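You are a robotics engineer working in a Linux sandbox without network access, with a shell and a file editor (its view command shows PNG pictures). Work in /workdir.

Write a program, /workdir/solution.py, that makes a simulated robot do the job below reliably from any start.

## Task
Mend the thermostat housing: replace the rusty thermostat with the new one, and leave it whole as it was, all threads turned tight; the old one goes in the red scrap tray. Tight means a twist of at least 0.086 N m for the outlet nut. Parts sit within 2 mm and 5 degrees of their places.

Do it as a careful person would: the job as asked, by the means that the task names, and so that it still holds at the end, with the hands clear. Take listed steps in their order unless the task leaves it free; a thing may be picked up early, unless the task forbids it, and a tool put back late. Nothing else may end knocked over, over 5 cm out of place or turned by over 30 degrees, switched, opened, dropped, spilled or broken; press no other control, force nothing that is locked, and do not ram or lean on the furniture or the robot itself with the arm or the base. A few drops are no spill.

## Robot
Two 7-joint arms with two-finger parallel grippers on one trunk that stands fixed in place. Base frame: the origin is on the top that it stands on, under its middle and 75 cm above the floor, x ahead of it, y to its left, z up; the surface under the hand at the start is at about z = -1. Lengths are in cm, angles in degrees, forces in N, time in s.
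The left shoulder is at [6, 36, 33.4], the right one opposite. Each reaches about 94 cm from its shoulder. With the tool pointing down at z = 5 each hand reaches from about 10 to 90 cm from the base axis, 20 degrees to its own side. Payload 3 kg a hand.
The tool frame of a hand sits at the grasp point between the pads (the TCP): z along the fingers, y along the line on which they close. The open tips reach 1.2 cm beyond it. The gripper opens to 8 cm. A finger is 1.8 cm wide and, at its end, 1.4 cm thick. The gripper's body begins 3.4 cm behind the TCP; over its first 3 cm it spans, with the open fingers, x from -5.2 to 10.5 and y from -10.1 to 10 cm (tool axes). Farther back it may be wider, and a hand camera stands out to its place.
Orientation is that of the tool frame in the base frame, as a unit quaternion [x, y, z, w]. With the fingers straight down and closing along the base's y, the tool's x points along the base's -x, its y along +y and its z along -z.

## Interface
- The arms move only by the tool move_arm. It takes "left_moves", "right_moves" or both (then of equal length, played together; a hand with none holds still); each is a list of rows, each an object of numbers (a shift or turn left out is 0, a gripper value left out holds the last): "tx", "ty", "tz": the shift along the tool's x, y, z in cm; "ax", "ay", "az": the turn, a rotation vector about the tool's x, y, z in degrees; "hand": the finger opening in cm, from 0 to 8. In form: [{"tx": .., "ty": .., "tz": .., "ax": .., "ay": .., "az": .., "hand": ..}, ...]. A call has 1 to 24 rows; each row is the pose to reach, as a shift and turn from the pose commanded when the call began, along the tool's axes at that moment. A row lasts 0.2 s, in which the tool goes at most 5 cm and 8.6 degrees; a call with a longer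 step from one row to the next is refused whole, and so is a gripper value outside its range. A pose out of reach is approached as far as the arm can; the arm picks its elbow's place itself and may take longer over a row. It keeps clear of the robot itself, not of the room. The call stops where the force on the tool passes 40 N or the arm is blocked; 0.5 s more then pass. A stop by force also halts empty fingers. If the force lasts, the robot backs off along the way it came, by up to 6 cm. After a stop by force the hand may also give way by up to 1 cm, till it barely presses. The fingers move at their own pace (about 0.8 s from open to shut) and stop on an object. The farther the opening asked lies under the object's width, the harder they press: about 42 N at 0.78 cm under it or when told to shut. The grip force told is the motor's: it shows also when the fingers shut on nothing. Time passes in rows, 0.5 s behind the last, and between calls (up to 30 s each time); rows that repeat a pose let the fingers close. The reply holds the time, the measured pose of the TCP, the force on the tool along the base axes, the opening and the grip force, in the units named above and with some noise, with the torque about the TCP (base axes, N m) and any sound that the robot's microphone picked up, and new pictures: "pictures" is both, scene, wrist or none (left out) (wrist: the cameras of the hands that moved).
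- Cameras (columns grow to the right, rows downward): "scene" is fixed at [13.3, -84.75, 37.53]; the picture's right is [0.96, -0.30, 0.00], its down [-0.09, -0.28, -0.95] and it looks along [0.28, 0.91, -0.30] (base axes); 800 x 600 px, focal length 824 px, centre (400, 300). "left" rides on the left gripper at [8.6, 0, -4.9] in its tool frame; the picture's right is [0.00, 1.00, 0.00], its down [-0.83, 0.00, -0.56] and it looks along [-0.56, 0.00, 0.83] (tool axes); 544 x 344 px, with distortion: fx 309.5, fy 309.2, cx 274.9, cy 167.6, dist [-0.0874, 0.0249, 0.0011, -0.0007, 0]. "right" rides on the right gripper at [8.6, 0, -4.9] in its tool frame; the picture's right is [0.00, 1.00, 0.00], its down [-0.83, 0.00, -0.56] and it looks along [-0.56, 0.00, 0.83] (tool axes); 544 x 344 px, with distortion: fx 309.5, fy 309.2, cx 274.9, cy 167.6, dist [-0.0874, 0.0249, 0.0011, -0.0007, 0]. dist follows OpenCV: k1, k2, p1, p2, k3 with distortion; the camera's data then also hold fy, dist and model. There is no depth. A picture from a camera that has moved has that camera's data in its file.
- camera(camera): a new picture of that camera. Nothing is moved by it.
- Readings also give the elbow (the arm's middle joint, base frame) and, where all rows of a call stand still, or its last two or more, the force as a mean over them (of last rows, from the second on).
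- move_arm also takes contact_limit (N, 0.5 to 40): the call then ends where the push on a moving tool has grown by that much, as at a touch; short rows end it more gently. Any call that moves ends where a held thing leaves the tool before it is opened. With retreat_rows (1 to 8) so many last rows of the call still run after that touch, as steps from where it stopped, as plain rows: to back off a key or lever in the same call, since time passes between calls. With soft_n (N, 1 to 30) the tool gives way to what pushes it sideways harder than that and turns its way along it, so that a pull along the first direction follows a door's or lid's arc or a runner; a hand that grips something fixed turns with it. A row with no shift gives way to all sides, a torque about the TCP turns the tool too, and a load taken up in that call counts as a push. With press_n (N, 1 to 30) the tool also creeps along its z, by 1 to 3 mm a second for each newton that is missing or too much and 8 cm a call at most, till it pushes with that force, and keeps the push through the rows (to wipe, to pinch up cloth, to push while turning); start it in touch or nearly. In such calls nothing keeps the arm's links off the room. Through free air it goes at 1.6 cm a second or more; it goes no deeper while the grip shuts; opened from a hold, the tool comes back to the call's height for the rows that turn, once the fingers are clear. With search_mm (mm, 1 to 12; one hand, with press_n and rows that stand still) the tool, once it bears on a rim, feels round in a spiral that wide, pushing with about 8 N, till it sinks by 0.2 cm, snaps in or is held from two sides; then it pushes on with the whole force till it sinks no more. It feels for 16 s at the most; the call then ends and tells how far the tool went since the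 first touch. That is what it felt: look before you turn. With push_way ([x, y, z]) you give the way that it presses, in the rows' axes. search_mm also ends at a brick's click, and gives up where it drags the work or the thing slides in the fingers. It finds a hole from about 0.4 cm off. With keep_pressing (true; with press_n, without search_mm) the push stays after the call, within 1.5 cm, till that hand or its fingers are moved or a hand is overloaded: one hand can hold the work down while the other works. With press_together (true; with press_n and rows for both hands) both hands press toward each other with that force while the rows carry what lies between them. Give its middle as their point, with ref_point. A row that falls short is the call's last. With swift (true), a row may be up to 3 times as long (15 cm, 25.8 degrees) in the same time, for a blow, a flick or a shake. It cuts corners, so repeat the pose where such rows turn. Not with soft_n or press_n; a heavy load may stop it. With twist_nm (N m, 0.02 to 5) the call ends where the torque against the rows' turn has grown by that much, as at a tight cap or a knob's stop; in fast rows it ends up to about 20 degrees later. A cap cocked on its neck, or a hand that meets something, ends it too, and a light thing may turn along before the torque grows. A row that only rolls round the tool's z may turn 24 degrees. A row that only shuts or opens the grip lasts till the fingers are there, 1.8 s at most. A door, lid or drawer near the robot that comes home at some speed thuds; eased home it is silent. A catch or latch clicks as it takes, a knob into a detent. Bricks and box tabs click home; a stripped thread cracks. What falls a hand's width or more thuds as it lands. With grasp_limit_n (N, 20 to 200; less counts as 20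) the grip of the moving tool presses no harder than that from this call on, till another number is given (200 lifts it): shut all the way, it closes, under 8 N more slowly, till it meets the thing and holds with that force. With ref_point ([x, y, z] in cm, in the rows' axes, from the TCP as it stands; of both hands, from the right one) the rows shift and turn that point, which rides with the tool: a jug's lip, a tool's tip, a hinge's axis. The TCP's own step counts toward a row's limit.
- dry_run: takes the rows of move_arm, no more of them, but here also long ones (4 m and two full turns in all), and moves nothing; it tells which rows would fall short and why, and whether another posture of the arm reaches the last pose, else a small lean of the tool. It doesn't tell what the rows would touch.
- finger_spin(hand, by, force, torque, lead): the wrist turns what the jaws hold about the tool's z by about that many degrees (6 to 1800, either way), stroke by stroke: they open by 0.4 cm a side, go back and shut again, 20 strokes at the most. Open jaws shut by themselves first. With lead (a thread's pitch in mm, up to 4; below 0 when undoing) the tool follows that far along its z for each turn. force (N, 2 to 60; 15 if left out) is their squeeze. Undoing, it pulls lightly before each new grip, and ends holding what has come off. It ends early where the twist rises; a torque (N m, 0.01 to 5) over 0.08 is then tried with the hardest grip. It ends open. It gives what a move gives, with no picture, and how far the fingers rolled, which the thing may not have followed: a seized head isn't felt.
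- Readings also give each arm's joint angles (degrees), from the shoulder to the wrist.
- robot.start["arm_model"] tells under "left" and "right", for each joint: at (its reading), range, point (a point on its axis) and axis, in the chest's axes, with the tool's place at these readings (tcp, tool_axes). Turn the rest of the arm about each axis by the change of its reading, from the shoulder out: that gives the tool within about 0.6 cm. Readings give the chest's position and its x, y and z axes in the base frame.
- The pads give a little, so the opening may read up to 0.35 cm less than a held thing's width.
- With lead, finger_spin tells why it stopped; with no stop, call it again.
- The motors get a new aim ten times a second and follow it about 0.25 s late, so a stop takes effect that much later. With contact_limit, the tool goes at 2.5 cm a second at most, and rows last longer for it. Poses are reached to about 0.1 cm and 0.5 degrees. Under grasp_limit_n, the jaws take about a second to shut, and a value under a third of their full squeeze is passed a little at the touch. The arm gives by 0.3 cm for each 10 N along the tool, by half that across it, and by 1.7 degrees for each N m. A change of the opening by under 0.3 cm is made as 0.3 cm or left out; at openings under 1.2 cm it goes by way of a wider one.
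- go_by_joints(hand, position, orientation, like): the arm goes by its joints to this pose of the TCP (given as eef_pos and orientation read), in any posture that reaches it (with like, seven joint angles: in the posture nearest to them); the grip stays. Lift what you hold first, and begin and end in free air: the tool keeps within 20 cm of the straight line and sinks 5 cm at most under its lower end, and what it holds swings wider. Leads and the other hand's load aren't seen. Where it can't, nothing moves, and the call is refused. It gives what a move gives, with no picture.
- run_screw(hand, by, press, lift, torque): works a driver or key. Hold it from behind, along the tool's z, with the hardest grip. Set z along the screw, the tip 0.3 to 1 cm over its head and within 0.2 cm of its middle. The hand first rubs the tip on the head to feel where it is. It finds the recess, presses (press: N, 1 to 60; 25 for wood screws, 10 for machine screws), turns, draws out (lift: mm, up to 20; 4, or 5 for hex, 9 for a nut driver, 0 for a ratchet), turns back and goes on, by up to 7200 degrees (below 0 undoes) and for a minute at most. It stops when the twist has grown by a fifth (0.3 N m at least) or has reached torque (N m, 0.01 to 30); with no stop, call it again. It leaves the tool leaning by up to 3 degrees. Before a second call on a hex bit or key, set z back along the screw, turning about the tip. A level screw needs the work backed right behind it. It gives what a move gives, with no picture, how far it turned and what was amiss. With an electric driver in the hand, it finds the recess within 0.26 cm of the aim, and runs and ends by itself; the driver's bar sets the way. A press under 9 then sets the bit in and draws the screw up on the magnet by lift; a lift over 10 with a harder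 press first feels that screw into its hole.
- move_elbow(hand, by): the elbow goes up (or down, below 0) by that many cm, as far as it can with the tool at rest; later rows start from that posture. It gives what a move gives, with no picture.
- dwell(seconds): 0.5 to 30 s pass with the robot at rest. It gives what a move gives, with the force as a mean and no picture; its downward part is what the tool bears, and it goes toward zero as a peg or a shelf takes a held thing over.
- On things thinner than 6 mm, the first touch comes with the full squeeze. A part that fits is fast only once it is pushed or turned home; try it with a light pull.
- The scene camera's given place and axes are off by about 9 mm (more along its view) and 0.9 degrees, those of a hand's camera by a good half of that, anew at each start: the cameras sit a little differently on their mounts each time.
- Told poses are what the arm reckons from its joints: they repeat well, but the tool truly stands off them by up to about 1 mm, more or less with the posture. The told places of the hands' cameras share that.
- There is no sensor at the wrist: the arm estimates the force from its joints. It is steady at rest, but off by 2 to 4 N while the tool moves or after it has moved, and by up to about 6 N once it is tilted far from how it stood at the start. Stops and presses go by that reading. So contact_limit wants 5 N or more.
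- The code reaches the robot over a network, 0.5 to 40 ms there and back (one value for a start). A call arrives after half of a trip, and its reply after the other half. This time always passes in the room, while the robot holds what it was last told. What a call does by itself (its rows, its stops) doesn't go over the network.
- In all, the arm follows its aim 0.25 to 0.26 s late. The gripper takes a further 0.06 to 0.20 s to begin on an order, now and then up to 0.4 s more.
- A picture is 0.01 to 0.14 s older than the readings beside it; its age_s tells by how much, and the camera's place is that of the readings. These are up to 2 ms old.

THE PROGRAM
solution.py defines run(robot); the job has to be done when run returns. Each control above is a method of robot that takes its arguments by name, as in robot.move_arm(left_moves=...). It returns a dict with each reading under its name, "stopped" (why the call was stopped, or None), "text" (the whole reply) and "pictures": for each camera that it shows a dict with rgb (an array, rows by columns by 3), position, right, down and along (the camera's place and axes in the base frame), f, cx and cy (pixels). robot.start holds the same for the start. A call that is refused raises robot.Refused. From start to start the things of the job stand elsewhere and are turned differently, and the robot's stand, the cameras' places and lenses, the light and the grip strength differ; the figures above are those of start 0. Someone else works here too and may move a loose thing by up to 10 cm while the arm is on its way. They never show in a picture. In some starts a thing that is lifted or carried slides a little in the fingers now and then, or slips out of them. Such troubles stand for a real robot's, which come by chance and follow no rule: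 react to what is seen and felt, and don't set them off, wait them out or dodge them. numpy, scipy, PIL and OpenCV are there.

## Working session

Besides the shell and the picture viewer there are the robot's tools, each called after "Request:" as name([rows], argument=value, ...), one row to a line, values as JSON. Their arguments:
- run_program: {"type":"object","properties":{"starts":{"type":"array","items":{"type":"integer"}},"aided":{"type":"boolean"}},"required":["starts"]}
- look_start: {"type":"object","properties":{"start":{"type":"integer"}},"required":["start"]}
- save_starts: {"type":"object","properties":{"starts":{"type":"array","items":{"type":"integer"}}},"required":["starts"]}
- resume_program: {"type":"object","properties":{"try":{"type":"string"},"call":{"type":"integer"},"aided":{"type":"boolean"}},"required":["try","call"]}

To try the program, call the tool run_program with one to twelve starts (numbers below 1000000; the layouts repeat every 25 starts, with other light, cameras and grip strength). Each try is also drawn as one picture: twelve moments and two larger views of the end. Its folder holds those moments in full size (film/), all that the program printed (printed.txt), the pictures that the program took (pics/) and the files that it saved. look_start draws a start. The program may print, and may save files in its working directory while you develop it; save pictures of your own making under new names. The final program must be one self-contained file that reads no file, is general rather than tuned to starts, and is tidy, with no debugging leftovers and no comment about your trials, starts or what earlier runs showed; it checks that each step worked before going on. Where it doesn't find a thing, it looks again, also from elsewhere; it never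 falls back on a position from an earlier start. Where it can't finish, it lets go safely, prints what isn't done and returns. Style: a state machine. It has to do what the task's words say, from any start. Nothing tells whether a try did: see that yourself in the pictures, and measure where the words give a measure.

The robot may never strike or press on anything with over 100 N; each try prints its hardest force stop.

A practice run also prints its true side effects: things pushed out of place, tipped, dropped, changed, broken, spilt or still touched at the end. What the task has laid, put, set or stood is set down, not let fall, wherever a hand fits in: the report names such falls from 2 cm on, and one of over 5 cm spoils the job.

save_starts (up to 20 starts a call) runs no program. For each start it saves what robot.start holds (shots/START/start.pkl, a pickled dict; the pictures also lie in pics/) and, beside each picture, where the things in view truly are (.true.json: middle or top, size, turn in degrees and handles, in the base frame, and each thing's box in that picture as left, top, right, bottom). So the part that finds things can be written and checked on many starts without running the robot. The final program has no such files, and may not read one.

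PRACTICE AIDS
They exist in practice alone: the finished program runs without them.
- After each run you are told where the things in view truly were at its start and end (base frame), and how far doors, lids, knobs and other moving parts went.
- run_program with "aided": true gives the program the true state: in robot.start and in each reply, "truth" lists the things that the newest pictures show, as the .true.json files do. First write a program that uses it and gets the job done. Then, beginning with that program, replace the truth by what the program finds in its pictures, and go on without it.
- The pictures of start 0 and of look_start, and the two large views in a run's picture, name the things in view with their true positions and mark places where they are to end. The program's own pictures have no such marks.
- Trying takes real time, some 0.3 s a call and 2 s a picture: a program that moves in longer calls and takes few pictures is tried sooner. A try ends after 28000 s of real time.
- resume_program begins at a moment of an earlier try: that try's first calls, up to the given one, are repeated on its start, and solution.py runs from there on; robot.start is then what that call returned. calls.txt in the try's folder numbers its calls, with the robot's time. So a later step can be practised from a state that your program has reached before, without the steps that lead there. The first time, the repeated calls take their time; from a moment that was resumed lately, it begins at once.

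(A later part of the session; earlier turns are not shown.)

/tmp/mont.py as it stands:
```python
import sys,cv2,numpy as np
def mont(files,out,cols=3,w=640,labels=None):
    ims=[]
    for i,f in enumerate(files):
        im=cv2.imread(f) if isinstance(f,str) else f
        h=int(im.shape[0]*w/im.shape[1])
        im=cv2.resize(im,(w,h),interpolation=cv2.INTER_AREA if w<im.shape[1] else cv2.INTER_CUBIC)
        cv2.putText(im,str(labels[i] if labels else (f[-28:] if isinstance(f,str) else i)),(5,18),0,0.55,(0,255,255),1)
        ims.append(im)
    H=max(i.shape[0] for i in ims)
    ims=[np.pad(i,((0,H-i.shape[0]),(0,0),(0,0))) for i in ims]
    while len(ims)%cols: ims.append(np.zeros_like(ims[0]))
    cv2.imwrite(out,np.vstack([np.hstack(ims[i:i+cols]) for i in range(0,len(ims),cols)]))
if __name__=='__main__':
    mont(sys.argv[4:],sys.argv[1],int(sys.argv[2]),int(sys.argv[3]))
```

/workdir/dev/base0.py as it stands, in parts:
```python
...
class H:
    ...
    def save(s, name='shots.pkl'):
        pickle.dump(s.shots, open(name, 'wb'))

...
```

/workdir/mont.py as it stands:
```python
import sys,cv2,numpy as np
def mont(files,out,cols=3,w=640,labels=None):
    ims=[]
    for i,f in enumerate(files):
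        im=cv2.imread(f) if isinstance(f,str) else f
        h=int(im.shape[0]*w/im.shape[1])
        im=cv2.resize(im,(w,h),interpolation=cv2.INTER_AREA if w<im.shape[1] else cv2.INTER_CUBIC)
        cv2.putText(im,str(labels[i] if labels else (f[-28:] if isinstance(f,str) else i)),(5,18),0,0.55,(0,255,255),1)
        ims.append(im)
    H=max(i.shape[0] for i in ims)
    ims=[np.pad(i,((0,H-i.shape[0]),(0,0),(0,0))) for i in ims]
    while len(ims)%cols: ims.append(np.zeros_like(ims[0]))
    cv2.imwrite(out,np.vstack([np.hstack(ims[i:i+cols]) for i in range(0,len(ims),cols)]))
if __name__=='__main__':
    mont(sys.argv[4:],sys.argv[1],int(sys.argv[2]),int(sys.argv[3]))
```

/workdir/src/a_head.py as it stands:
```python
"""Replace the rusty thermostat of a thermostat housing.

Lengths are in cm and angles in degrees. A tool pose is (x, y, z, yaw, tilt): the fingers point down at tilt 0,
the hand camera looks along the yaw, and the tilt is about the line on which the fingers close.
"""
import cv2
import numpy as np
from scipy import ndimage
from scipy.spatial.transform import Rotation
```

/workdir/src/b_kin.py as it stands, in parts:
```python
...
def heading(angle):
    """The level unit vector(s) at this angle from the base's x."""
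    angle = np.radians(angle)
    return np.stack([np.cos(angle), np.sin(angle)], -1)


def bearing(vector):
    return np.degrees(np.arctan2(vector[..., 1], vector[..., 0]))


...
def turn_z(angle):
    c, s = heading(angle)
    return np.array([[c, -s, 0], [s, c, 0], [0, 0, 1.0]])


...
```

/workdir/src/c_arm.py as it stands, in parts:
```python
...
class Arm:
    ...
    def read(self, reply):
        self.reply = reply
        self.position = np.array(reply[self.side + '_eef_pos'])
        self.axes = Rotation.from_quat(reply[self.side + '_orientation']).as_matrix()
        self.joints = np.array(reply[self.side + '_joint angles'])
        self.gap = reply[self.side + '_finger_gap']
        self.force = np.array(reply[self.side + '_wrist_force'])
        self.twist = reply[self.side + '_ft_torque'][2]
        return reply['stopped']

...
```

```bash
cd /workdir && sed -i 's/from scipy import ndimage/from scipy import ndimage\nfrom scipy.spatial import ConvexHull/' src/a_head.py && cat > src/d_solid.py <<'EOF'


# ---------------------------------------------------------------- the things' shapes

def frame_at(position, yaw=0.0):
    frame = np.eye(4)
    frame[:3, :3], frame[:3, 3] = turn_z(yaw), position
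    return frame


def nudge(change):
    """The frame of a shift and a rotation vector in radians."""
    frame = frame_at(change[:3])
    frame[:3, :3] = Rotation.from_rotvec(change[3:]).as_matrix()
    return frame


def carried(frame, points):
    return points @ frame[:3, :3].T + frame[:3, 3]


def within(frame, points):
    return (points - frame[:3, 3]) @ frame[:3, :3]


class Solid:
    """A convex piece of one paint. Only the outline of a crisp one is measured."""

    def __init__(self, paint, corners, crisp=True):
        self.paint, self.corners, self.crisp = paint, np.asarray(corners, float), crisp
        self.faces = np.unique(ConvexHull(self.corners).equations.round(5), axis=0)
        self.centre = self.corners.mean(0)
        self.radius = np.linalg.norm(self.corners - self.centre, axis=1).max()

    def hit(self, origin, rays):
        """How far each unit ray goes before it meets the solid."""
        lengths = np.full(len(rays), np.inf)
        toward = self.centre - origin
        near = rays @ toward > np.sqrt(max(toward @ toward - self.radius ** 2, 0))
        if near.any():
            slope = rays[near] @ self.faces[:, :3].T + 1e-12
            reach = -(self.faces[:, :3] @ origin + self.faces[:, 3]) / slope
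            enter, leave = np.where(slope < 0, reach, 0).max(1), np.where(slope > 0, reach, np.inf).min(1)
            lengths[near] = np.where(enter < leave, enter, np.inf)
        return lengths


def rings(profile, sides):
    around = heading(np.arange(sides) * 360 / sides)
    return np.concatenate([np.column_stack([radius * around, np.full(sides, z)]) for radius, z in profile])


def post(paint, *profile, at=(0, 0), sides=24, crisp=True):
    """An upright solid from (radius, height) pairs."""
    return Solid(paint, rings(profile, sides) + (*at, 0), crisp)


def spout(paint, *profile, angle, height, sides=16):
    """A level solid from (radius, distance from the middle) pairs."""
    return Solid(paint, carried(frame_at((0, 0, height), angle), rings(profile, sides)[:, [2, 1, 0]]))


def block(paint, xs, ys, zs, crisp=True):
    return Solid(paint, [(x, y, z) for x in xs for y in ys for z in zs], crisp)


class Thing:
    """Something rigid, and the frame in which it was last known to be."""

    def __init__(self, name, solids, frame=None):
        self.name, self.solids, self.frame = name, solids, frame

    @property
    def place(self):
        return self.frame[:3, 3]

    @property
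    def yaw(self):
        return bearing(self.frame[:, 0])

    @property
    def lean(self):
        return np.degrees(np.arccos(np.clip(self.frame[2, 2], -1, 1)))


def first_hits(things, origin, targets):
    """For the rays toward the targets: the solids that they may meet, which one each meets (-1: none), and where."""
    rays = targets - origin
    rays /= np.linalg.norm(rays, axis=1, keepdims=True)
    solids, lengths = [], [np.full(len(rays), 1e6)]
    for thing in things:
        local = within(thing.frame, origin), rays @ thing.frame[:3, :3]
        solids += thing.solids
        lengths += [solid.hit(*local) for solid in thing.solids]
    return solids, np.argmin(lengths, 0) - 1, origin + np.min(lengths, 0)[:, None] * rays
EOF
cat > src/f_see.py <<'EOF'


# ---------------------------------------------------------------- seeing

# Mean and spread of log(red / green), log(blue / green) and log brightness, each relative to the blue table top.
PAINTS = {
    'table': ((0.0, 0.0, -0.1), (0.06, 0.055, 0.5)),
    'grey': ((0.20, -0.24, 0.45), (0.06, 0.07, 0.40)),
    'black': ((0.19, -0.20, -0.9), (0.08, 0.09, 0.45)),
    'brass': ((0.38, -0.85, 0.25), (0.08, 0.22, 0.5)),
    'amber': ((0.55, -1.1, 0.0), (0.09, 0.25, 0.5)),
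    'rust': ((0.75, -0.7, -0.15), (0.18, 0.2, 0.5)),
    'green': ((-0.85, -0.85, 0.0), (0.35, 0.25, 0.5)),
    'red': ((1.4, -0.25, -0.4), (0.35, 0.15, 0.55))}


class Picture:
    """A hand camera's picture, with the odds of each paint at each pixel."""

    def __init__(self, shot, arm):
        self.arm = arm
        self.told = frame_at(shot['position'])
        self.told[:3, :3] = np.column_stack([shot['right'], shot['down'], shot['along']])
        self.focus, self.centre = np.array([shot['f'], shot['fy']]), np.array([shot['cx'], shot['cy']])
        self.distortion = shot['dist']
        self.fingers = Thing('fingers', finger_solids(arm.gap), arm.frame)
        self.rgb = cv2.GaussianBlur(np.float32(shot['rgb']), (0, 0), 0.7)
        red, green, blue = np.moveaxis(np.log(self.rgb + 4), 2, 0)
        colour = np.stack([red - green, blue - green, (red + green + blue) / 3], -1)
        bluish = (blue - red > 0.13) & (blue > green + 0.03) & (green > 3.6)
        if bluish.mean() > 0.03:
            arm.table_colour = np.median(colour[bluish], 0)
        colour -= arm.table_colour
        odds = [(1 + (((colour - np.float32(mean)) / np.float32(spread)) ** 2).sum(2) / 8) ** -5.5 / np.prod(spread)
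                for mean, spread in PAINTS.values()]
        self.odds = dict(zip(PAINTS, np.float32(odds / (sum(odds) + 1e-3))))

    @property
    def frame(self):
        return self.told @ nudge(self.arm.mount)

    def pixels(self, points):
        local = within(self.frame, points)
        x, y = np.moveaxis(local[..., :2] / np.maximum(local[..., 2:], 0.1), -1, 0)
        k1, k2, p1, p2, _ = self.distortion
        r2 = np.minimum(x * x + y * y, 2)
        scale = 1 + k1 * r2 + k2 * r2 * r2 + 2 * (p1 * np.clip(y, -2, 2) + p2 * np.clip(x, -2, 2))
        return np.stack([x * scale + p2 * r2, y * scale + p1 * r2], -1) * self.focus + self.centre

    def shows(self, pixels, margin=0):
        return ((pixels >= margin) & (pixels <= np.subtract(self.rgb.shape[1::-1], 1 + margin))).all(-1)

    def outline(self, things, others, spacing):
        """Points on the things' visible outlines, the step of one pixel outward at each, and the paint inside."""
        camera = self.frame
        points, steps, owners = [np.zeros((0, 3))], [np.zeros((0, 3))], []
        for index, (thing, solid) in enumerate((thing, solid) for thing in things for solid in thing.solids):
            corners = carried(thing.frame, solid.corners)
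            local = within(camera, corners)
            if not solid.crisp or local[:, 2].min() < 0.5:
                continue
            flat = local[:, :2] / local[:, 2:] * self.focus
            hull = cv2.convexHull(np.float32(flat), returnPoints=False)[:, 0]
            after = np.roll(hull, -1)
            lengths = np.minimum(np.linalg.norm(flat[after] - flat[hull], axis=1), 600)
            along = np.interp(np.arange(0.5, lengths.sum(), spacing), np.r_[0, lengths.cumsum()], range(len(hull) + 1))
            edge = along.astype(int)
            tangents = corners[after[edge]] - corners[hull[edge]]
            found = corners[hull[edge]] + (along - edge)[:, None] * tangents
            outward = np.cross(tangents, found - camera[:3, 3])
            size = within(camera, found)[:, 2:] / self.focus[0]
            points.append(found)
            steps.append(size * outward / np.linalg.norm(outward, axis=1, keepdims=True))
            owners += [index] * len(found)
        points, steps, owners = np.concatenate(points), np.concatenate(steps), np.array(owners, int)
        seen = self.shows(self.pixels(points), 4)
        points, steps, owners = points[seen], steps[seen], owners[seen]
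        targets = np.concatenate([points + offset * steps for offset in (-0.5, 0.5, 2.5)])
        solids, met, _ = first_hits([*things, *others], camera[:3, 3], targets)
        paints = np.array([solid.paint for solid in solids] + [''])
        inner, outer, beyond = met.reshape(3, -1)
        keep = (inner == owners) & (paints[outer] != paints[owners]) & (paints[beyond] == paints[outer])
        return points[keep], steps[keep], paints[owners[keep]]

    def edges(self, points, steps, paints, reach):
        """How many pixels outward of each outline point the picture has its edge, and how sure that is."""
        offsets = np.arange(-reach - 3, reach + 4)
        where = np.float32(self.pixels(points[:, None] + offsets[:, None] * steps[:, None]))
        colours = cv2.remap(self.rgb, where, None, cv2.INTER_LINEAR, borderMode=cv2.BORDER_REPLICATE)
        odds = np.zeros(where.shape[:2])
        for paint in set(paints):
            odds[paints == paint] = cv2.remap(self.odds[paint], where[paints == paint], None, cv2.INTER_LINEAR)
        slope = np.linalg.norm(colours[:, 3:-1] - colours[:, 1:-3], axis=2)
        before, here, after = slope[:, :-2], slope[:, 1:-1], slope[:, 2:]
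        inside, outside = np.maximum(odds[:, :-6], odds[:, 1:-5]), np.minimum(odds[:, 5:-1], odds[:, 6:])
        sure = (here > before) * (here >= after) * here / (here + 10) * np.clip(1.5 * (inside - outside), 0, 1)
        best = np.arange(len(points)), np.argmax(sure / (1 + (offsets[3:-3] / reach) ** 2), 1)
        shift = 0.5 * (after - before)[best] / np.maximum((2 * here - before - after)[best], 1e-3)
        return offsets[3:-3][best[1]] + np.clip(shift, -0.5, 0.5), sure[best]


def align(pictures, things, others, freedom, calibrate=False, reaches=(10, 6, 4, 3, 2)):
    """Move the things as one till their outlines lie on the pictures' edges. Returns the share that does.

    The freedom is how far they may shift and turn, along the base's axes. Calibrating also moves the camera's mount.
    """
    arm = pictures[0].arm
    frames, pivot = [thing.frame for thing in things], frame_at(things[0].place)
    leeway = np.r_[freedom[:3], np.radians(freedom[3:]), np.repeat([0.4, 0.01], 3) * calibrate]
    change, share = np.r_[np.zeros(6), arm.mount * calibrate], 0.0
    for reach in reaches:
        rows, misses, weights = [], [], []
        for picture in pictures:
            jobs = [(things, [*others, picture.fingers], 1)] + [([picture.fingers], [*things, *others], 0)] * calibrate
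            for measured, hiding, moves in jobs:
                points, steps, paints = picture.outline(measured, hiding, 3.0)
                if len(points):
                    miss, sure = picture.edges(points, steps, paints, reach)
                    gain = steps / (steps ** 2).sum(1, keepdims=True)
                    own = gain @ picture.frame[:3, :3]
                    rows.append(np.hstack([moves * gain, moves * np.cross(points - things[0].place, gain),
                                           -own, -np.cross(within(picture.frame, points), own)]))
                    misses.append(miss)
                    weights.append(sure)
        if sum(map(len, rows)) < 10:
            return 0.0
        rows, misses, weights = np.concatenate(rows), np.concatenate(misses), np.concatenate(weights)
        wanted, scaled, left = misses + rows @ change, rows * leeway, misses
        for scale in reach * np.array([1, 0.5, 0.3, 0.3]):
            weighted = scaled.T * weights / (1 + (left / scale) ** 2) ** 2 / 2.0
            change = leeway * np.linalg.solve(weighted @ scaled + np.eye(12), weighted @ wanted)
            left = wanted - rows @ change
        share = np.mean((abs(left) < 1.2) & (weights > 0.15))
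        for thing, frame in zip(things, frames):
            thing.frame = pivot @ nudge(change[:6]) @ np.linalg.inv(pivot) @ frame
        if calibrate:
            arm.mount = change[6:]
    return share
EOF
cat > dev/off.py <<'EOF'
import pickle, sys, time, glob
sys.path.insert(0,'/workdir')
from mont import mont
for _f in ('a_head','b_kin','c_arm','d_solid','e_parts','f_see'):
    try: exec(compile(open(f'/workdir/src/{_f}.py').read(),_f,'exec'))
    except FileNotFoundError: pass
np.set_printoptions(precision=2,suppress=True,linewidth=200)
class FakeArm:
    def __init__(s): s.mount=np.zeros(6); s.table_colour=np.array([-0.17,0.15,4.2])
def load(run): return pickle.load(open(f'/workdir/runs/{run}/shots.pkl','rb'))
def pic(s,arm):
    arm.gap=s['gap']; arm.frame=frame_at(s['pos']); arm.frame[:3,:3]=s['axes']
    return Picture(s['pic'],arm)
def tru(s,name): return [np.array([*t.get('centre',t.get('top')),t['yaw'],t.get('tilt',0),t.get('foot_top_z',[0])[0]]) for t in s['truth'] if t['name']==name]
COL=dict(table=(160,80,20),grey=(170,170,170),black=(20,20,20),brass=(0,220,255),amber=(0,140,255),rust=(20,70,140),green=(0,200,0),red=(0,0,220),white=(255,255,255))
def classes(p): return np.uint8(sum(p.odds[k][...,None]*np.array(COL[k]) for k in p.odds))
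def draw(p,things,k=3,fingers=True,reach=3):
    im=cv2.resize(np.uint8(np.clip((p.rgb[...,::-1]/255)**0.7*255,0,255)),None,fx=k,fy=k,interpolation=cv2.INTER_CUBIC)
    pts,st,pa=p.outline(list(things)+[p.fingers]*fingers,[],3.0)
    if len(pts):
        m,s=p.edges(pts,st,pa,reach)
        for u,mi,si in zip(p.pixels(pts),m,s):
            cv2.circle(im,tuple(np.int32(np.round(((u+.5)*k-.5)*8))),10 if k>1.5 else 6,(0,255,0) if si>.15 and abs(mi)<1.2 else (0,0,255) if si>.15 else (255,0,255),-1,cv2.LINE_AA,3)
    return im
EOF
cat > dev/geo.py <<'EOF'
exec(open('/workdir/dev/off.py').read())
import json,os
D=dict(px=5.6,py=5.6,ph=0.8,pc=0.0,R=3.3,br=0.9,sr=0.39,st=0.28,sz=7.9,top=8.3,
 p1r=1.45,p1h=2.6,p1l=8.2,p1b=1.55,p2r=0.85,p2h=2.6,p2l=8.2,p2b=0.95,p2a=-60,gr=0.6,gh=3.6,g0=4.3,g1=5.9,ga=60,hr=1.05,
 er=0.9,eh=2.0,fr=3.3,fh=0.8,dr=2.45,dh=1.7,nr=1.65,lr=1.8,l0=5.2,l1=5.5,lt=1.55,
 nf=0.85,nfh=0.15,nc=0.75,nch=0.95,nt=0.63,nh=1.1,
 tr=2.7,t0=2.4,t1=2.75,ts=2.36,cr=1.0,ch=3.9,ct=0.82,cth=4.1,dot=0.26,
 fx=0.88,fz=1.2,fb=0.92,fw=1.38,fi=0.0,fs=-0.6)
if os.path.exists('/workdir/dev/dims.json'): D.update(json.load(open('/workdir/dev/dims.json')))
STUDS=5*heading(np.array([0,120,240]))
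def shapes(D):
    globals().update({'_'+k:v for k,v in D.items()})
    H=[block('grey',(_pc-_px,_pc+_px),(-_py,_py),(0,_ph)),post('grey',(_R,_ph),(_R,5.2),sides=36),
       spout('grey',(_p1r,3),(_p1r,_p1l-.6),angle=180,height=_p1h),spout('grey',(_p1b,_p1l-.6),(_p1b,_p1l-.4),(_p1r,_p1l),angle=180,height=_p1h),
       spout('grey',(_p2r,3),(_p2r,_p2l-.6),angle=_p2a,height=_p2h),spout('grey',(_p2b,_p2l-.6),(_p2b,_p2l-.4),(_p2r,_p2l),angle=_p2a,height=_p2h),
       spout('amber',(_hr,3.3),(_hr,_g0),angle=_ga,height=_gh,sides=6),spout('green',(_gr,_g0),(_gr,_g1),angle=_ga,height=_gh)]
    for s in STUDS: H+=[post('grey',(_br,_ph),(_br,5.2),at=s),post('grey',(_sr,5.2),(_sr,_sz),(_st,_top),at=s)]
    O=[post('black',(_fr,0),(_fr,_fh),sides=36),post('black',(_dr,_fh),(_dr,_dh)),post('black',(_nr,_dh),(_nr,_l0)),post('black',(_lr,_l0),(_lr,_l1),(_lt,6))]+[post('black',(_er,0),(_er,_eh),at=s) for s in STUDS]
    N=[post('brass',(_nf,0),(_nf,_nfh)),Solid('brass',np.vstack([rings([(_nc,_nfh),(_nc,_nch)],6),rings([(_nt,_nh)],18)]))]
    T=[post('grey',(1.4,0),(1.4,_t0),crisp=False),post('black',(_tr,_t0),(_tr,_t1),sides=36),post('grey',(_ts,_t1),(_ts,_t1+.02),sides=36),post('grey',(_cr,_t1),(_cr,_ch),(_ct,_cth)),post('rust',(_dot,_cth),(_dot,_cth+.05),sides=12)]
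    return dict(H=H,O=O,N=N,T=T)
def finger_solids(gap):
    out=[]
    for s in (1,-1):
        y=s*(gap/2+np.array([_fi,_fb,_fw,2.0]))
        out+=[block('black',(-_fx,_fx),y[:2],(-3,_fz)),block('grey',(-_fx,_fx),y[1:3],(_fs,_fz)),block('grey',(-_fx,_fx+.1),(y[1]-s*.1,y[3]),(-3,_fs),False)]
    return out
S=load('011_start0');T=load('015_start0');U=load('013_start0')
sh=shapes(D); arm=FakeArm()
if os.path.exists('/workdir/dev/mount0.npy'): arm.mount=np.load('/workdir/dev/mount0.npy')
def assembly(c,yaw,parts):
    F=frame_at((*c,-1),yaw); out=[Thing('H',sh['H'],F)]
    if 'O' in parts: out.append(Thing('O',sh['O'],F@frame_at((0,0,5.2))))
    if 'T' in parts: out.append(Thing('T',sh['T'],F@frame_at((0,0,2.2))))
    if 'N' in parts: out+=[Thing('N',sh['N'],F@frame_at((*s,7.2),30)) for s in STUDS]
    return out
G=[([pic(S[i],arm) for i in (0,1,2,3,4,5)],assembly((21.3,-6.23),4,'ON')),
   ([pic(S[i],arm) for i in (38,39,40,41)],assembly((21.36,-6.17),6,'O')),
   ([pic(U[i],arm) for i in (10,11,12,13)],assembly((21.36,-6.17),6,'')),
   ([pic(T[i],arm) for i in (6,7,8,9,10)],assembly((21.36,-6.17),6,'T')),
   ([pic(s,arm) for s in (S[48],S[49],T[1],T[2],S[2],S[3])],[Thing('T',sh['T'],frame_at((22.6,-26.7,-1)))]),
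   ([pic(s,arm) for s in (S[45],S[46],S[47],T[11])],[Thing('O',sh['O'],frame_at((33,-30,-1),32))]),
   ([pic(s,arm) for s in (S[36],S[37],T[14],T[1],T[2])],[Thing('N',sh['N'],frame_at((27.05,-20,-1),104))])]
if __name__=='__main__':
    t=time.time()
    print(align(G[0][0],G[0][1],[],(1,1,.01,0,0,5),True,(14,14,10,6,4,3,2)),arm.mount[:3],np.degrees(arm.mount[3:]),G[0][1][0].place,G[0][1][0].yaw,time.time()-t)
    mont([draw(G[0][0][0],G[0][1]),draw(G[0][0][3],G[0][1]),draw(G[2][0][1],G[2][1]),classes(G[0][0][3])],'/workdir/view/m.png',2,980)
EOF
python3 dev/geo.py
```

```text
0.33447719014937427 [-0.2  -0.47  1.01] [-2.02  0.45 -0.06] [21.31 -6.2  -1.  ] 3.9777062226168303 0.5841171741485596
```

View /workdir/view/m.png

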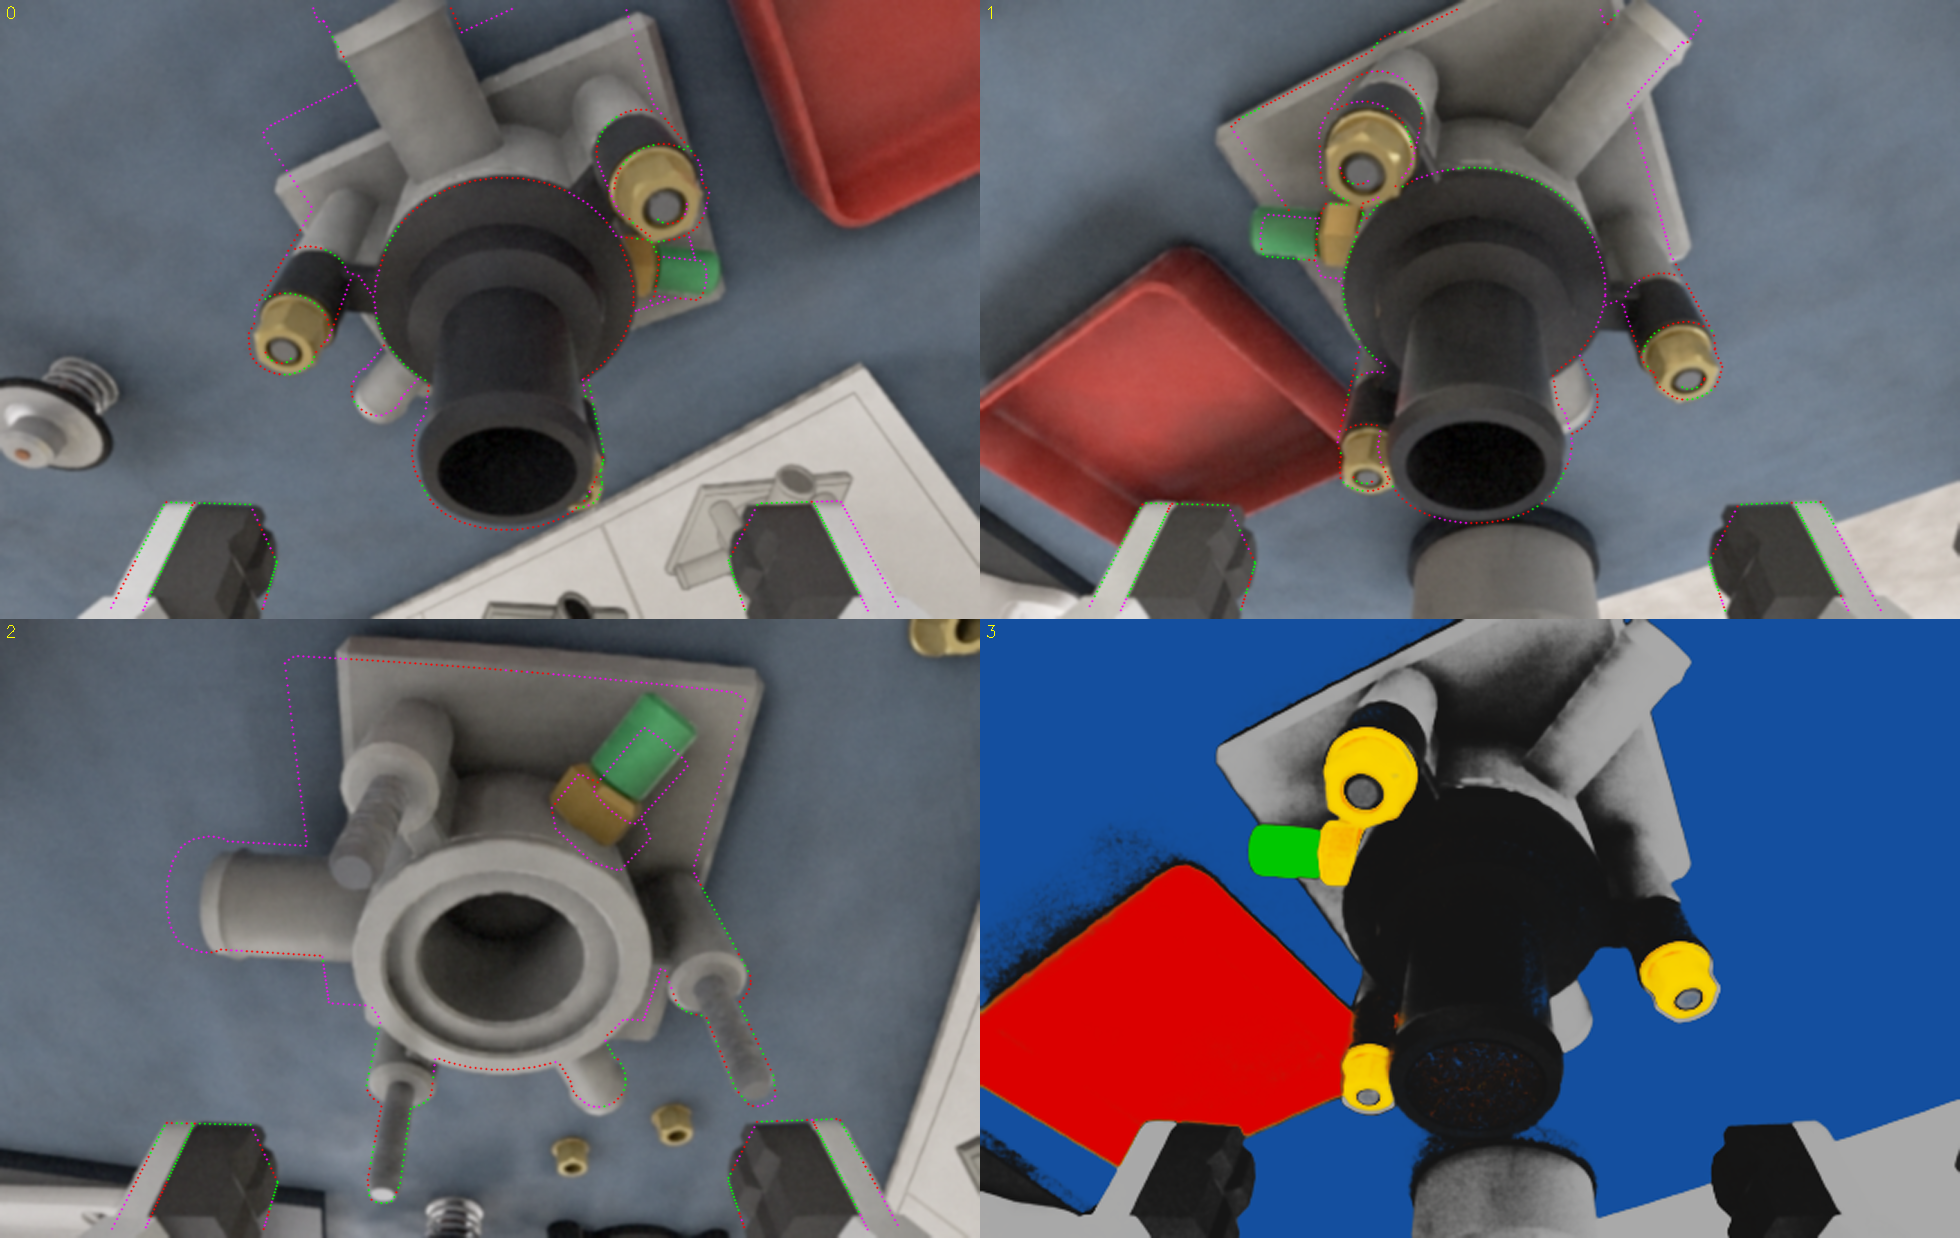

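```bash
cd /workdir && cat > dev/geofit.py <<'EOF'
__name__='x'
exec(open('/workdir/dev/geo.py').read())
RealSolid=Solid
class Light:
    def __init__(s,paint,corners,crisp=True): s.corners=np.asarray(corners,float)
FIX={'top','eh','nh','nf','tr','ga','p2a','cth','fi','fs','nc','dr','dh','cr','ch','ct'}
keys=[k for k in D if k not in FIX]; D0=dict(D)
def refresh():
    global sh
    sh=shapes(D)
    for pics,things in G:
        for t in things: t.solids=sh[t.name]
        for p in pics: p.fingers.solids=finger_solids(p.gap)
for pics,_ in G:
    for p in pics: p.gap=2*abs(p.fingers.solids[0].corners[:,1]).min()
for reach in [int(a) for a in sys.argv[1:]]:
    Solid=RealSolid; refresh(); obs=[]
    for gi,(pics,things) in enumerate(G):
        for p in pics:
            al=things+[p.fingers]
            pts,st,pa=p.outline(al,[],3.0); m,s=p.edges(pts,st,pa,reach)
            _,met,_=first_hits(al,p.frame[:3,3],pts-.5*st)
            own=[(ti,si) for ti,t in enumerate(al) for si in range(len(t.solids))]
            fl=lambda X:(lambda l:l[:,:2]/l[:,2:]*309)(within(p.frame,X))
            u=fl(pts+m[:,None]*st); N=st@p.frame[:3,:3]; n=N[:,:2]/np.linalg.norm(N[:,:2],axis=1,keepdims=True)
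            for k in set(met):
                q=(met==k)&(s>.1)
                if own[k][0]==len(things) and own[k][1]%3==0: q&=(abs(n[:,1])>.9)|(n[:,0]*(1-own[k][1]/1.5)>0)
                if q.any(): obs.append((gi,p,*own[k],n[q],(n*u).sum(1)[q],s[q]))
    Solid=Light
    def res(x):
        d=dict(D); d.update({k:D[k]+v for k,v in zip(keys,x)}); s=shapes(d); M=nudge(arm.mount+x[len(keys):len(keys)+6]); P=x[len(keys)+6:].reshape(-1,3); out=[]; cache={}
        for gi,p,ti,si,n,o,w in obs:
            th=G[gi][1]
            if (id(p),ti) not in cache:
                if ti==len(th): F,so=p.fingers.frame,finger_solids(p.gap)
                else: F,so=frame_at(th[0].place+(*P[gi,:2],0),P[gi,2]*10)@frame_at(-th[0].place)@th[ti].frame,s[th[ti].name]
                cache[id(p),ti]=np.linalg.inv(p.told@M)@F,so
            F,so=cache[id(p),ti]; l=carried(F,so[si].corners); out.append(o-(n@(l[:,:2]/l[:,2:]*309).T).max(1))
        return np.concatenate(out)
    n=len(keys)+6+3*len(G); r0=res(np.zeros(n)); J=np.array([(res(np.eye(n)[i]*1e-4)-r0)/1e-4 for i in range(n)]).T
    w0=np.concatenate([o[-1] for o in obs]); x=np.zeros(n); pr=np.r_[np.full(len(keys),1/.15**2),[1/.3**2]*3,[1/.008**2]*3,np.full(3*len(G),10)]
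    off=np.r_[[D[k]-D0[k] for k in keys],arm.mount,np.zeros(3*len(G))]
    for it in range(5):
        w=w0/(1+((r0+J@x)/(reach*.4))**2); x=-np.linalg.solve(J.T*w@J+np.diag(pr),J.T*w@r0+pr*off)
    for k,v in zip(keys,x): D[k]+=v
    arm.mount=arm.mount+x[len(keys):len(keys)+6]
    for (pics,th),P in zip(G,x[len(keys)+6:].reshape(-1,3)):
        A=frame_at(th[0].place+(*P[:2],0),P[2]*10)@frame_at(-th[0].place)
        for t in th: t.frame=A@t.frame
    print(reach,len(r0),np.median(abs(r0+J@x)).round(3),arm.mount[:3],np.degrees(arm.mount[3:]))
Solid=RealSolid; refresh()
print({k:round(float(v),2) for k,v in D.items()}); print([(th[0].place[:2],round(th[0].yaw,1)) for _,th in G])
json.dump(D,open('/workdir/dev/dims.json','w')); np.save('/workdir/dev/mount0.npy',arm.mount)
mont([draw(G[0][0][0],G[0][1]),draw(G[0][0][3],G[0][1]),draw(G[1][0][1],G[1][1]),draw(G[3][0][3],G[3][1])],'/workdir/view/m.png',2,980)
EOF
echo '{"pc":0.9,"px":5.3,"py":6.5,"p1l":7.5,"p2l":8.0,"gh":3.6,"eh":2.0}' > dev/dims.json; rm -f dev/mount0.npy; export OMP_NUM_THREADS=1 OPENBLAS_NUM_THREADS=1; time python3 dev/geofit.py 16 14 12 10 8 6 4 3 2 2
```

```text
16 14838 0.876 [-0.1  -0.16  0.69] [-0.38 -0.06  0.  ]
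14 16974 0.64 [-0.11 -0.13  0.68] [-0.26 -0.03  0.02]
12 17062 0.641 [-0.11 -0.13  0.68] [-0.24 -0.03  0.02]
10 16988 0.628 [-0.11 -0.12  0.68] [-0.21 -0.03  0.03]
8 16909 0.611 [-0.1  -0.12  0.68] [-0.2  -0.04  0.04]
6 16831 0.59 [-0.1  -0.11  0.67] [-0.17 -0.05  0.05]
4 16593 0.552 [-0.1  -0.1   0.67] [-0.14 -0.07  0.06]
3 16381 0.525 [-0.1  -0.1   0.66] [-0.12 -0.07  0.07]
2 16083 0.494 [-0.09 -0.1   0.66] [-0.1  -0.08  0.07]
2 16025 0.488 [-0.09 -0.09  0.66] [-0.1  -0.09  0.07]
{'px': 5.3, 'py': 6.49, 'ph': 0.66, 'pc': 0.89, 'R': 3.45, 'br': 0.94, 'sr': 0.39, 'st': 0.26, 'sz': 8.1, 'top': 8.3, 'p1r': 1.41, 'p1h': 2.8, 'p1l': 7.48, 'p1b': 1.47, 'p2r': 0.9, 'p2h': 2.77, 'p2l': 8.01, 'p2b': 0.97, 'p2a': -60.0, 'gr': 0.75, 'gh': 2.79, 'g0': 4.61, 'g1': 6.63, 'ga': 60.0, 'hr': 0.88, 'er': 0.92, 'eh': 2.0, 'fr': 3.49, 'fh': 0.58, 'dr': 2.45, 'dh': 1.7, 'nr': 1.58, 'lr': 1.71, 'l0': 5.54, 'l1': 5.58, 'lt': 1.59, 'nf': 0.85, 'nfh': 0.12, 'nc': 0.75, 'nch': 0.99, 'nt': 0.62, 'nh': 1.1, 'tr': 2.7, 't0': 2.6, 't1': 2.83, 'ts': 2.37, 'cr': 1.0, 'ch': 3.9, 'ct': 0.82, 'cth': 4.1, 'dot': 0.3, 'fx': 0.87, 'fz': 1.0, 'fb': 0.94, 'fw': 1.43, 'fi': 0.0, 'fs': -0.6}
[(array([21.26, -6.2 ]), np.float64(4.0)), (array([21.72, -6.26]), np.float64(5.7)), (array([21.34, -6.12]), np.float64(5.9)), (array([21.3 , -6.11]), np.float64(5.7)), (array([ 22.49, -26.67]), np.float64(-41.3)), (array([ 33.04, -29.82]), np.float64(31.7)), (array([ 27.06, -20.  ]), np.float64(99.2))]
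real	0m13.525s
user	0m12.582s
sys	0m0.365s
```

View /workdir/view/m.png

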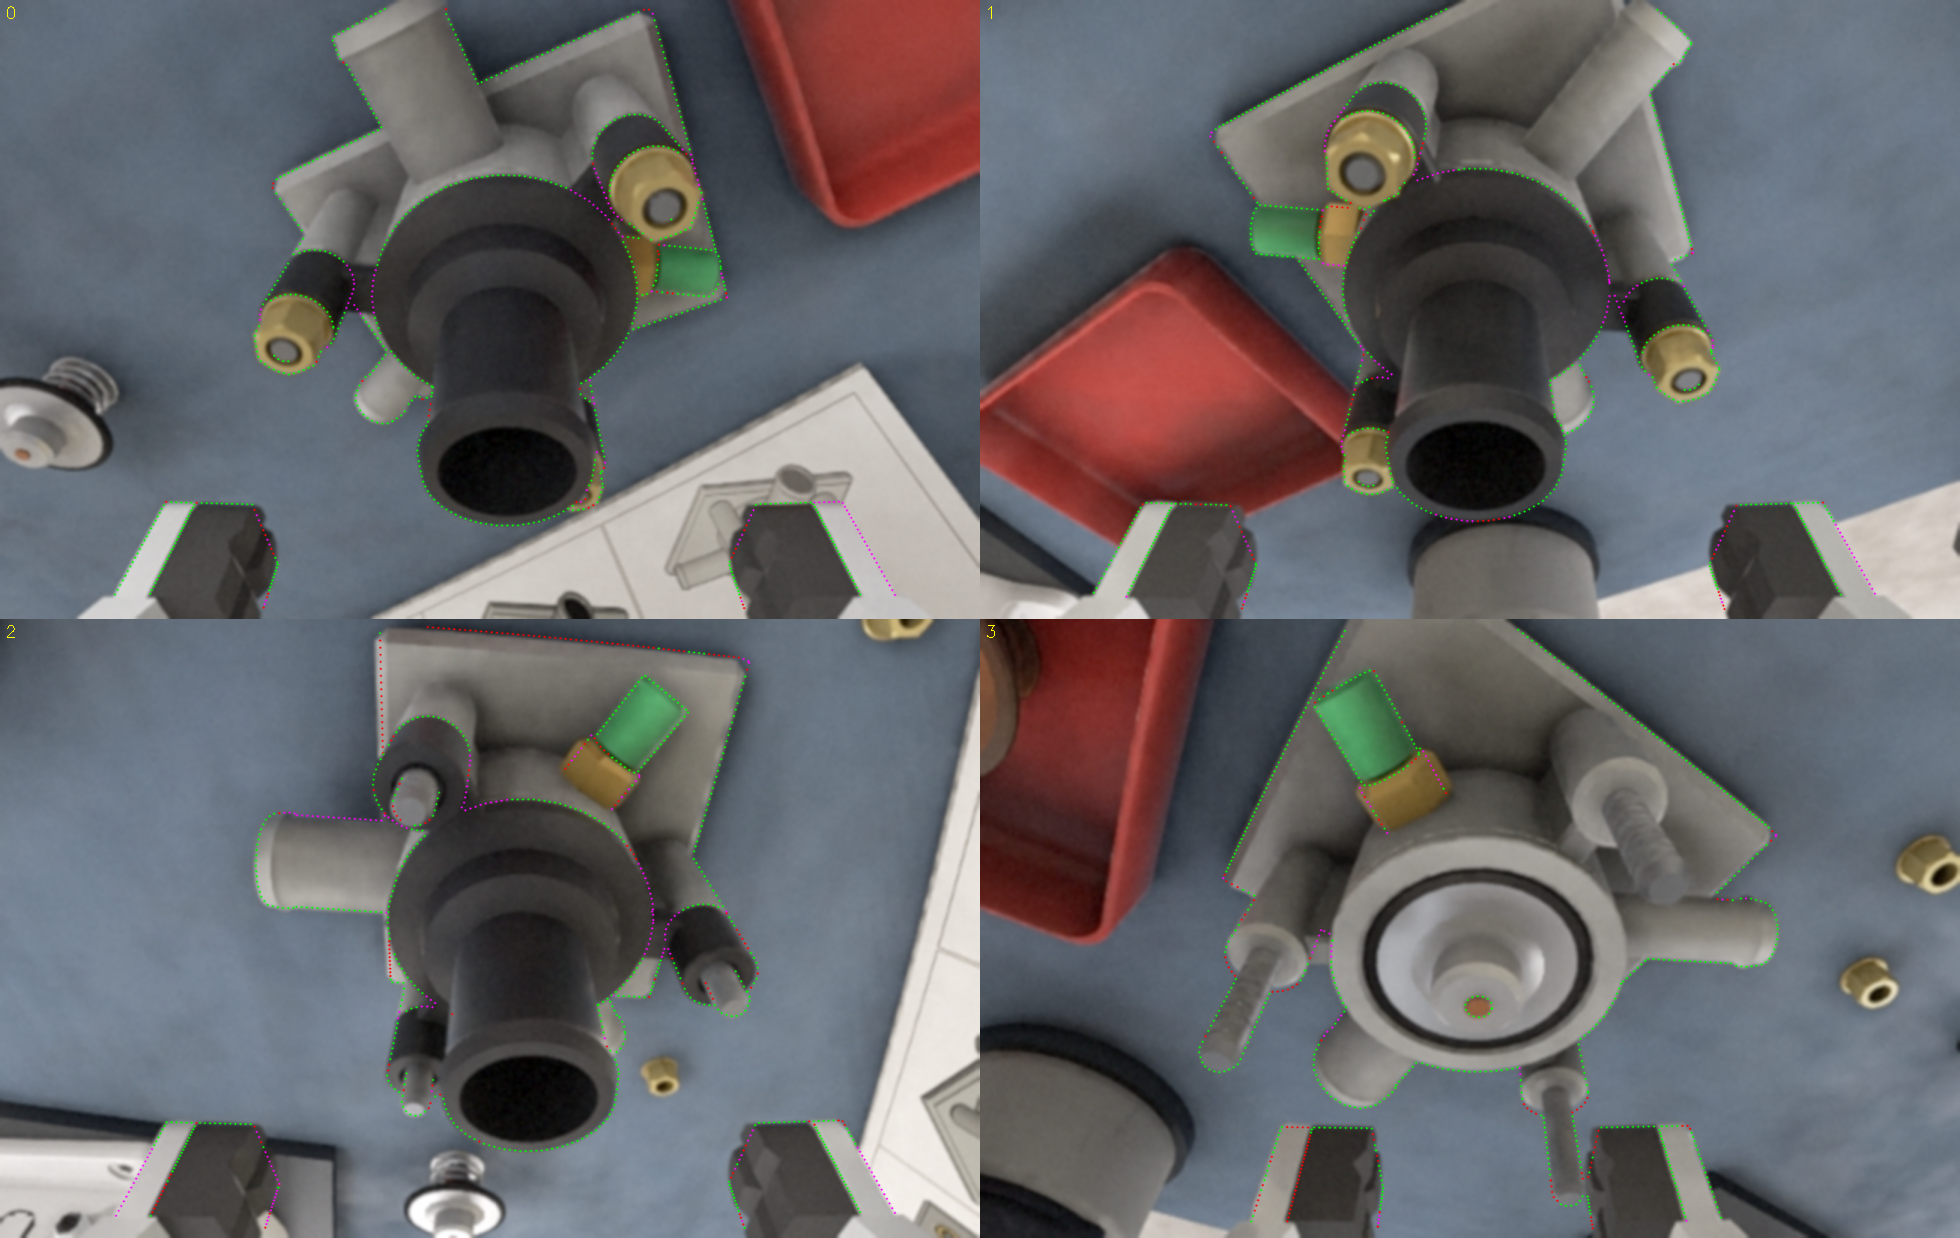

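```bash
cd /workdir && cat > /tmp/t1.py <<'EOF'
__name__='x'
exec(open('/workdir/dev/geo.py').read())
for pics,th in G[:4]:
    s=align(pics,th,[],(1,1,.3,0,0,5)); F=[t.frame for t in th]; p0=th[0].place; y0=th[0].yaw
    print('all',round(s,2),p0,y0)
    for p in pics:
        o=''
        for fr in ((1,1,0,0,0,5),(1,1,1,0,0,5),(1,1,1,2,2,5)):
            for t,f in zip(th,F): t.frame=f
            s=align([p],th,[],fr); top=carried(th[0].frame,np.array([0,0,8.]))-p0-(0,0,8)
            o+=f' | {s:.2f} {top} {th[0].yaw-y0:.2f}'+(f' {np.degrees(th[0].frame[:2,2])}' if fr[3] else '')
        for t,f in zip(th,F): t.frame=f
        fo=[]
        for half in (p.fingers.solids[:3],p.fingers.solids[3:]):
            f=Thing('f',half,p.fingers.frame); keep=p.fingers; p.fingers=Thing('n',[],keep.frame)
            align([p],[f],[],(1,1,0,0,0,0),reaches=(4,3,2)); fo.append(within(keep.frame,f.place)[:2]); p.fingers=keep
        print('  ',int(bearing(p.told[:,2])),o,*fo)
EOF
python3 /tmp/t1.py
```

```text
all 0.76 [21.26 -6.2  -0.99] 3.9412828649448644
   -20  | 0.84 [-0.  0. -0.] -0.08 | 0.84 [-0.01  0.    0.  ] -0.08 | 0.84 [-0.  0.  0.] -0.09 [0.08 0.01] [-0.02  0.01] [-0.01 -0.02]
   -80  | 0.78 [ 0.   -0.02 -0.  ] -0.08 | 0.78 [ 0.   -0.03 -0.01] -0.09 | 0.77 [ 0.   -0.03 -0.01] -0.09 [-0.02  0.1 ] [-0.06  0.01] [-0.  0.]
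   -140  | 0.80 [0.01 0.01 0.  ] 0.19 | 0.80 [0.01 0.01 0.  ] 0.19 | 0.81 [ 0.01  0.01 -0.  ] 0.19 [-0.08 -0.08] [-0.03  0.03] [-0.  0.]
   159  | 0.80 [-0. -0.  0.] 0.01 | 0.81 [-0.01  0.   -0.02] 0.02 | 0.81 [-0.    0.   -0.02] 0.03 [0.08 0.07] [ 0.01 -0.  ] [0.03 0.04]
   105  | 0.75 [ 0.02  0.03 -0.  ] 0.08 | 0.85 [ 0.02 -0.01  0.09] -0.06 | 0.85 [ 0.02 -0.02  0.1 ] -0.12 [-0.13 -0.12] [-0.02 -0.01] [-0.02 -0.04]
   154  | 0.67 [-0.01 -0.02  0.  ] -0.05 | 0.66 [-0.03 -0.02 -0.02] -0.02 | 0.59 [-0.19 -0.01 -0.1 ] 0.55 [0.75 0.13] [0.02 0.03] [0.03 0.04]
all 0.75 [21.72 -6.26 -1.  ] 5.787169905101666
   -20  | 0.84 [ 0.02  0.   -0.  ] -0.07 | 0.84 [0.01 0.01 0.02] -0.08 | 0.84 [0.01 0.01 0.03] -0.10 [0.04 0.11] [-0.01  0.01] [ 0.   -0.02]
   -79  | 0.77 [-0.03 -0.03 -0.  ] -0.13 | 0.77 [-0.03 -0.04 -0.  ] -0.13 | 0.75 [-0.03 -0.01  0.01] -0.18 [-0.04  0.42] [-0.02 -0.01] [ 0.01 -0.03]
   -140  | 0.78 [ 0.    0.05 -0.  ] -0.01 | 0.78 [ 0.    0.04 -0.01] -0.02 | 0.79 [-0.    0.04 -0.01] -0.03 [-0.08  0.03] [-0.02  0.01] [-0.   -0.01]
   160  | 0.79 [ 0.01 -0.01 -0.  ] 0.02 | 0.79 [ 0.   -0.01 -0.01] 0.02 | 0.79 [ 0.01 -0.01 -0.01] 0.02 [0.07 0.07] [-0.02  0.03] [0.03 0.03]
all 0.82 [21.34 -6.12 -1.  ] 5.986272433592326
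   -19  | 0.87 [0.01 0.   0.  ] -0.07 | 0.87 [0.01 0.01 0.02] -0.08 | 0.87 [0.   0.01 0.02] -0.09 [-0.03  0.07] [-0.1   0.04] [-0.06 -0.02]
   -80  | 0.77 [-0.01 -0.02  0.  ] -0.18 | 0.76 [-0.01 -0.03 -0.01] -0.18 | 0.77 [-0.02 -0.01 -0.01] -0.13 [-0.17  0.26] [-0.04  0.01] [ 0.03 -0.02]
   -140  | 0.84 [-0.    0.02  0.  ] 0.03 | 0.84 [-0.    0.02 -0.  ] 0.03 | 0.84 [-0.02  0.02 -0.01] 0.03 [-0.17 -0.06] [0.   0.01] [0.03 0.  ]
   159  | 0.83 [-0.01 -0.02  0.  ] 0.07 | 0.83 [-0.01 -0.02 -0.02] 0.07 | 0.83 [-0.01 -0.01 -0.02] 0.11 [0.01 0.12] [-0.01  0.03] [0.01 0.01]
all 0.69 [21.3  -6.11 -1.02] 5.759801400795539
   -113  | 0.79 [ 0.06  0.06 -0.  ] 0.04 | 0.79 [ 0.06  0.05 -0.03] -0.01 | 0.80 [ 0.05  0.05 -0.03] 0.05 [-0.1  -0.04] [0.04 0.  ] [0.04 0.01]
   -19  | 0.89 [ 0.01 -0.07  0.  ] 0.05 | 0.88 [ 0.   -0.07  0.04] 0.03 | 0.87 [-0.   -0.06  0.04] 0.02 [-0.03  0.09] [ 0.02 -0.01] [0.02 0.01]
   -80  | 0.76 [-0.01 -0.03 -0.  ] 0.03 | 0.76 [-0.01 -0.03 -0.  ] 0.03 | 0.76 [-0.02 -0.01 -0.  ] 0.06 [-0.14  0.19] [0.01 0.01] [0.02 0.02]
   -139  | 0.85 [0.01 0.03 0.  ] 0.07 | 0.85 [0.02 0.04 0.03] 0.03 | 0.84 [-0.01  0.02  0.02] 0.02 [-0.21 -0.09] [ 0.03 -0.03] [ 0.05 -0.02]
   159  | 0.84 [-0.03 -0.    0.  ] -0.10 | 0.84 [-0.03 -0.   -0.03] -0.08 | 0.84 [-0.03  0.01 -0.03] -0.04 [0.06 0.13] [ 0.04 -0.01] [0.06 0.02]
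```

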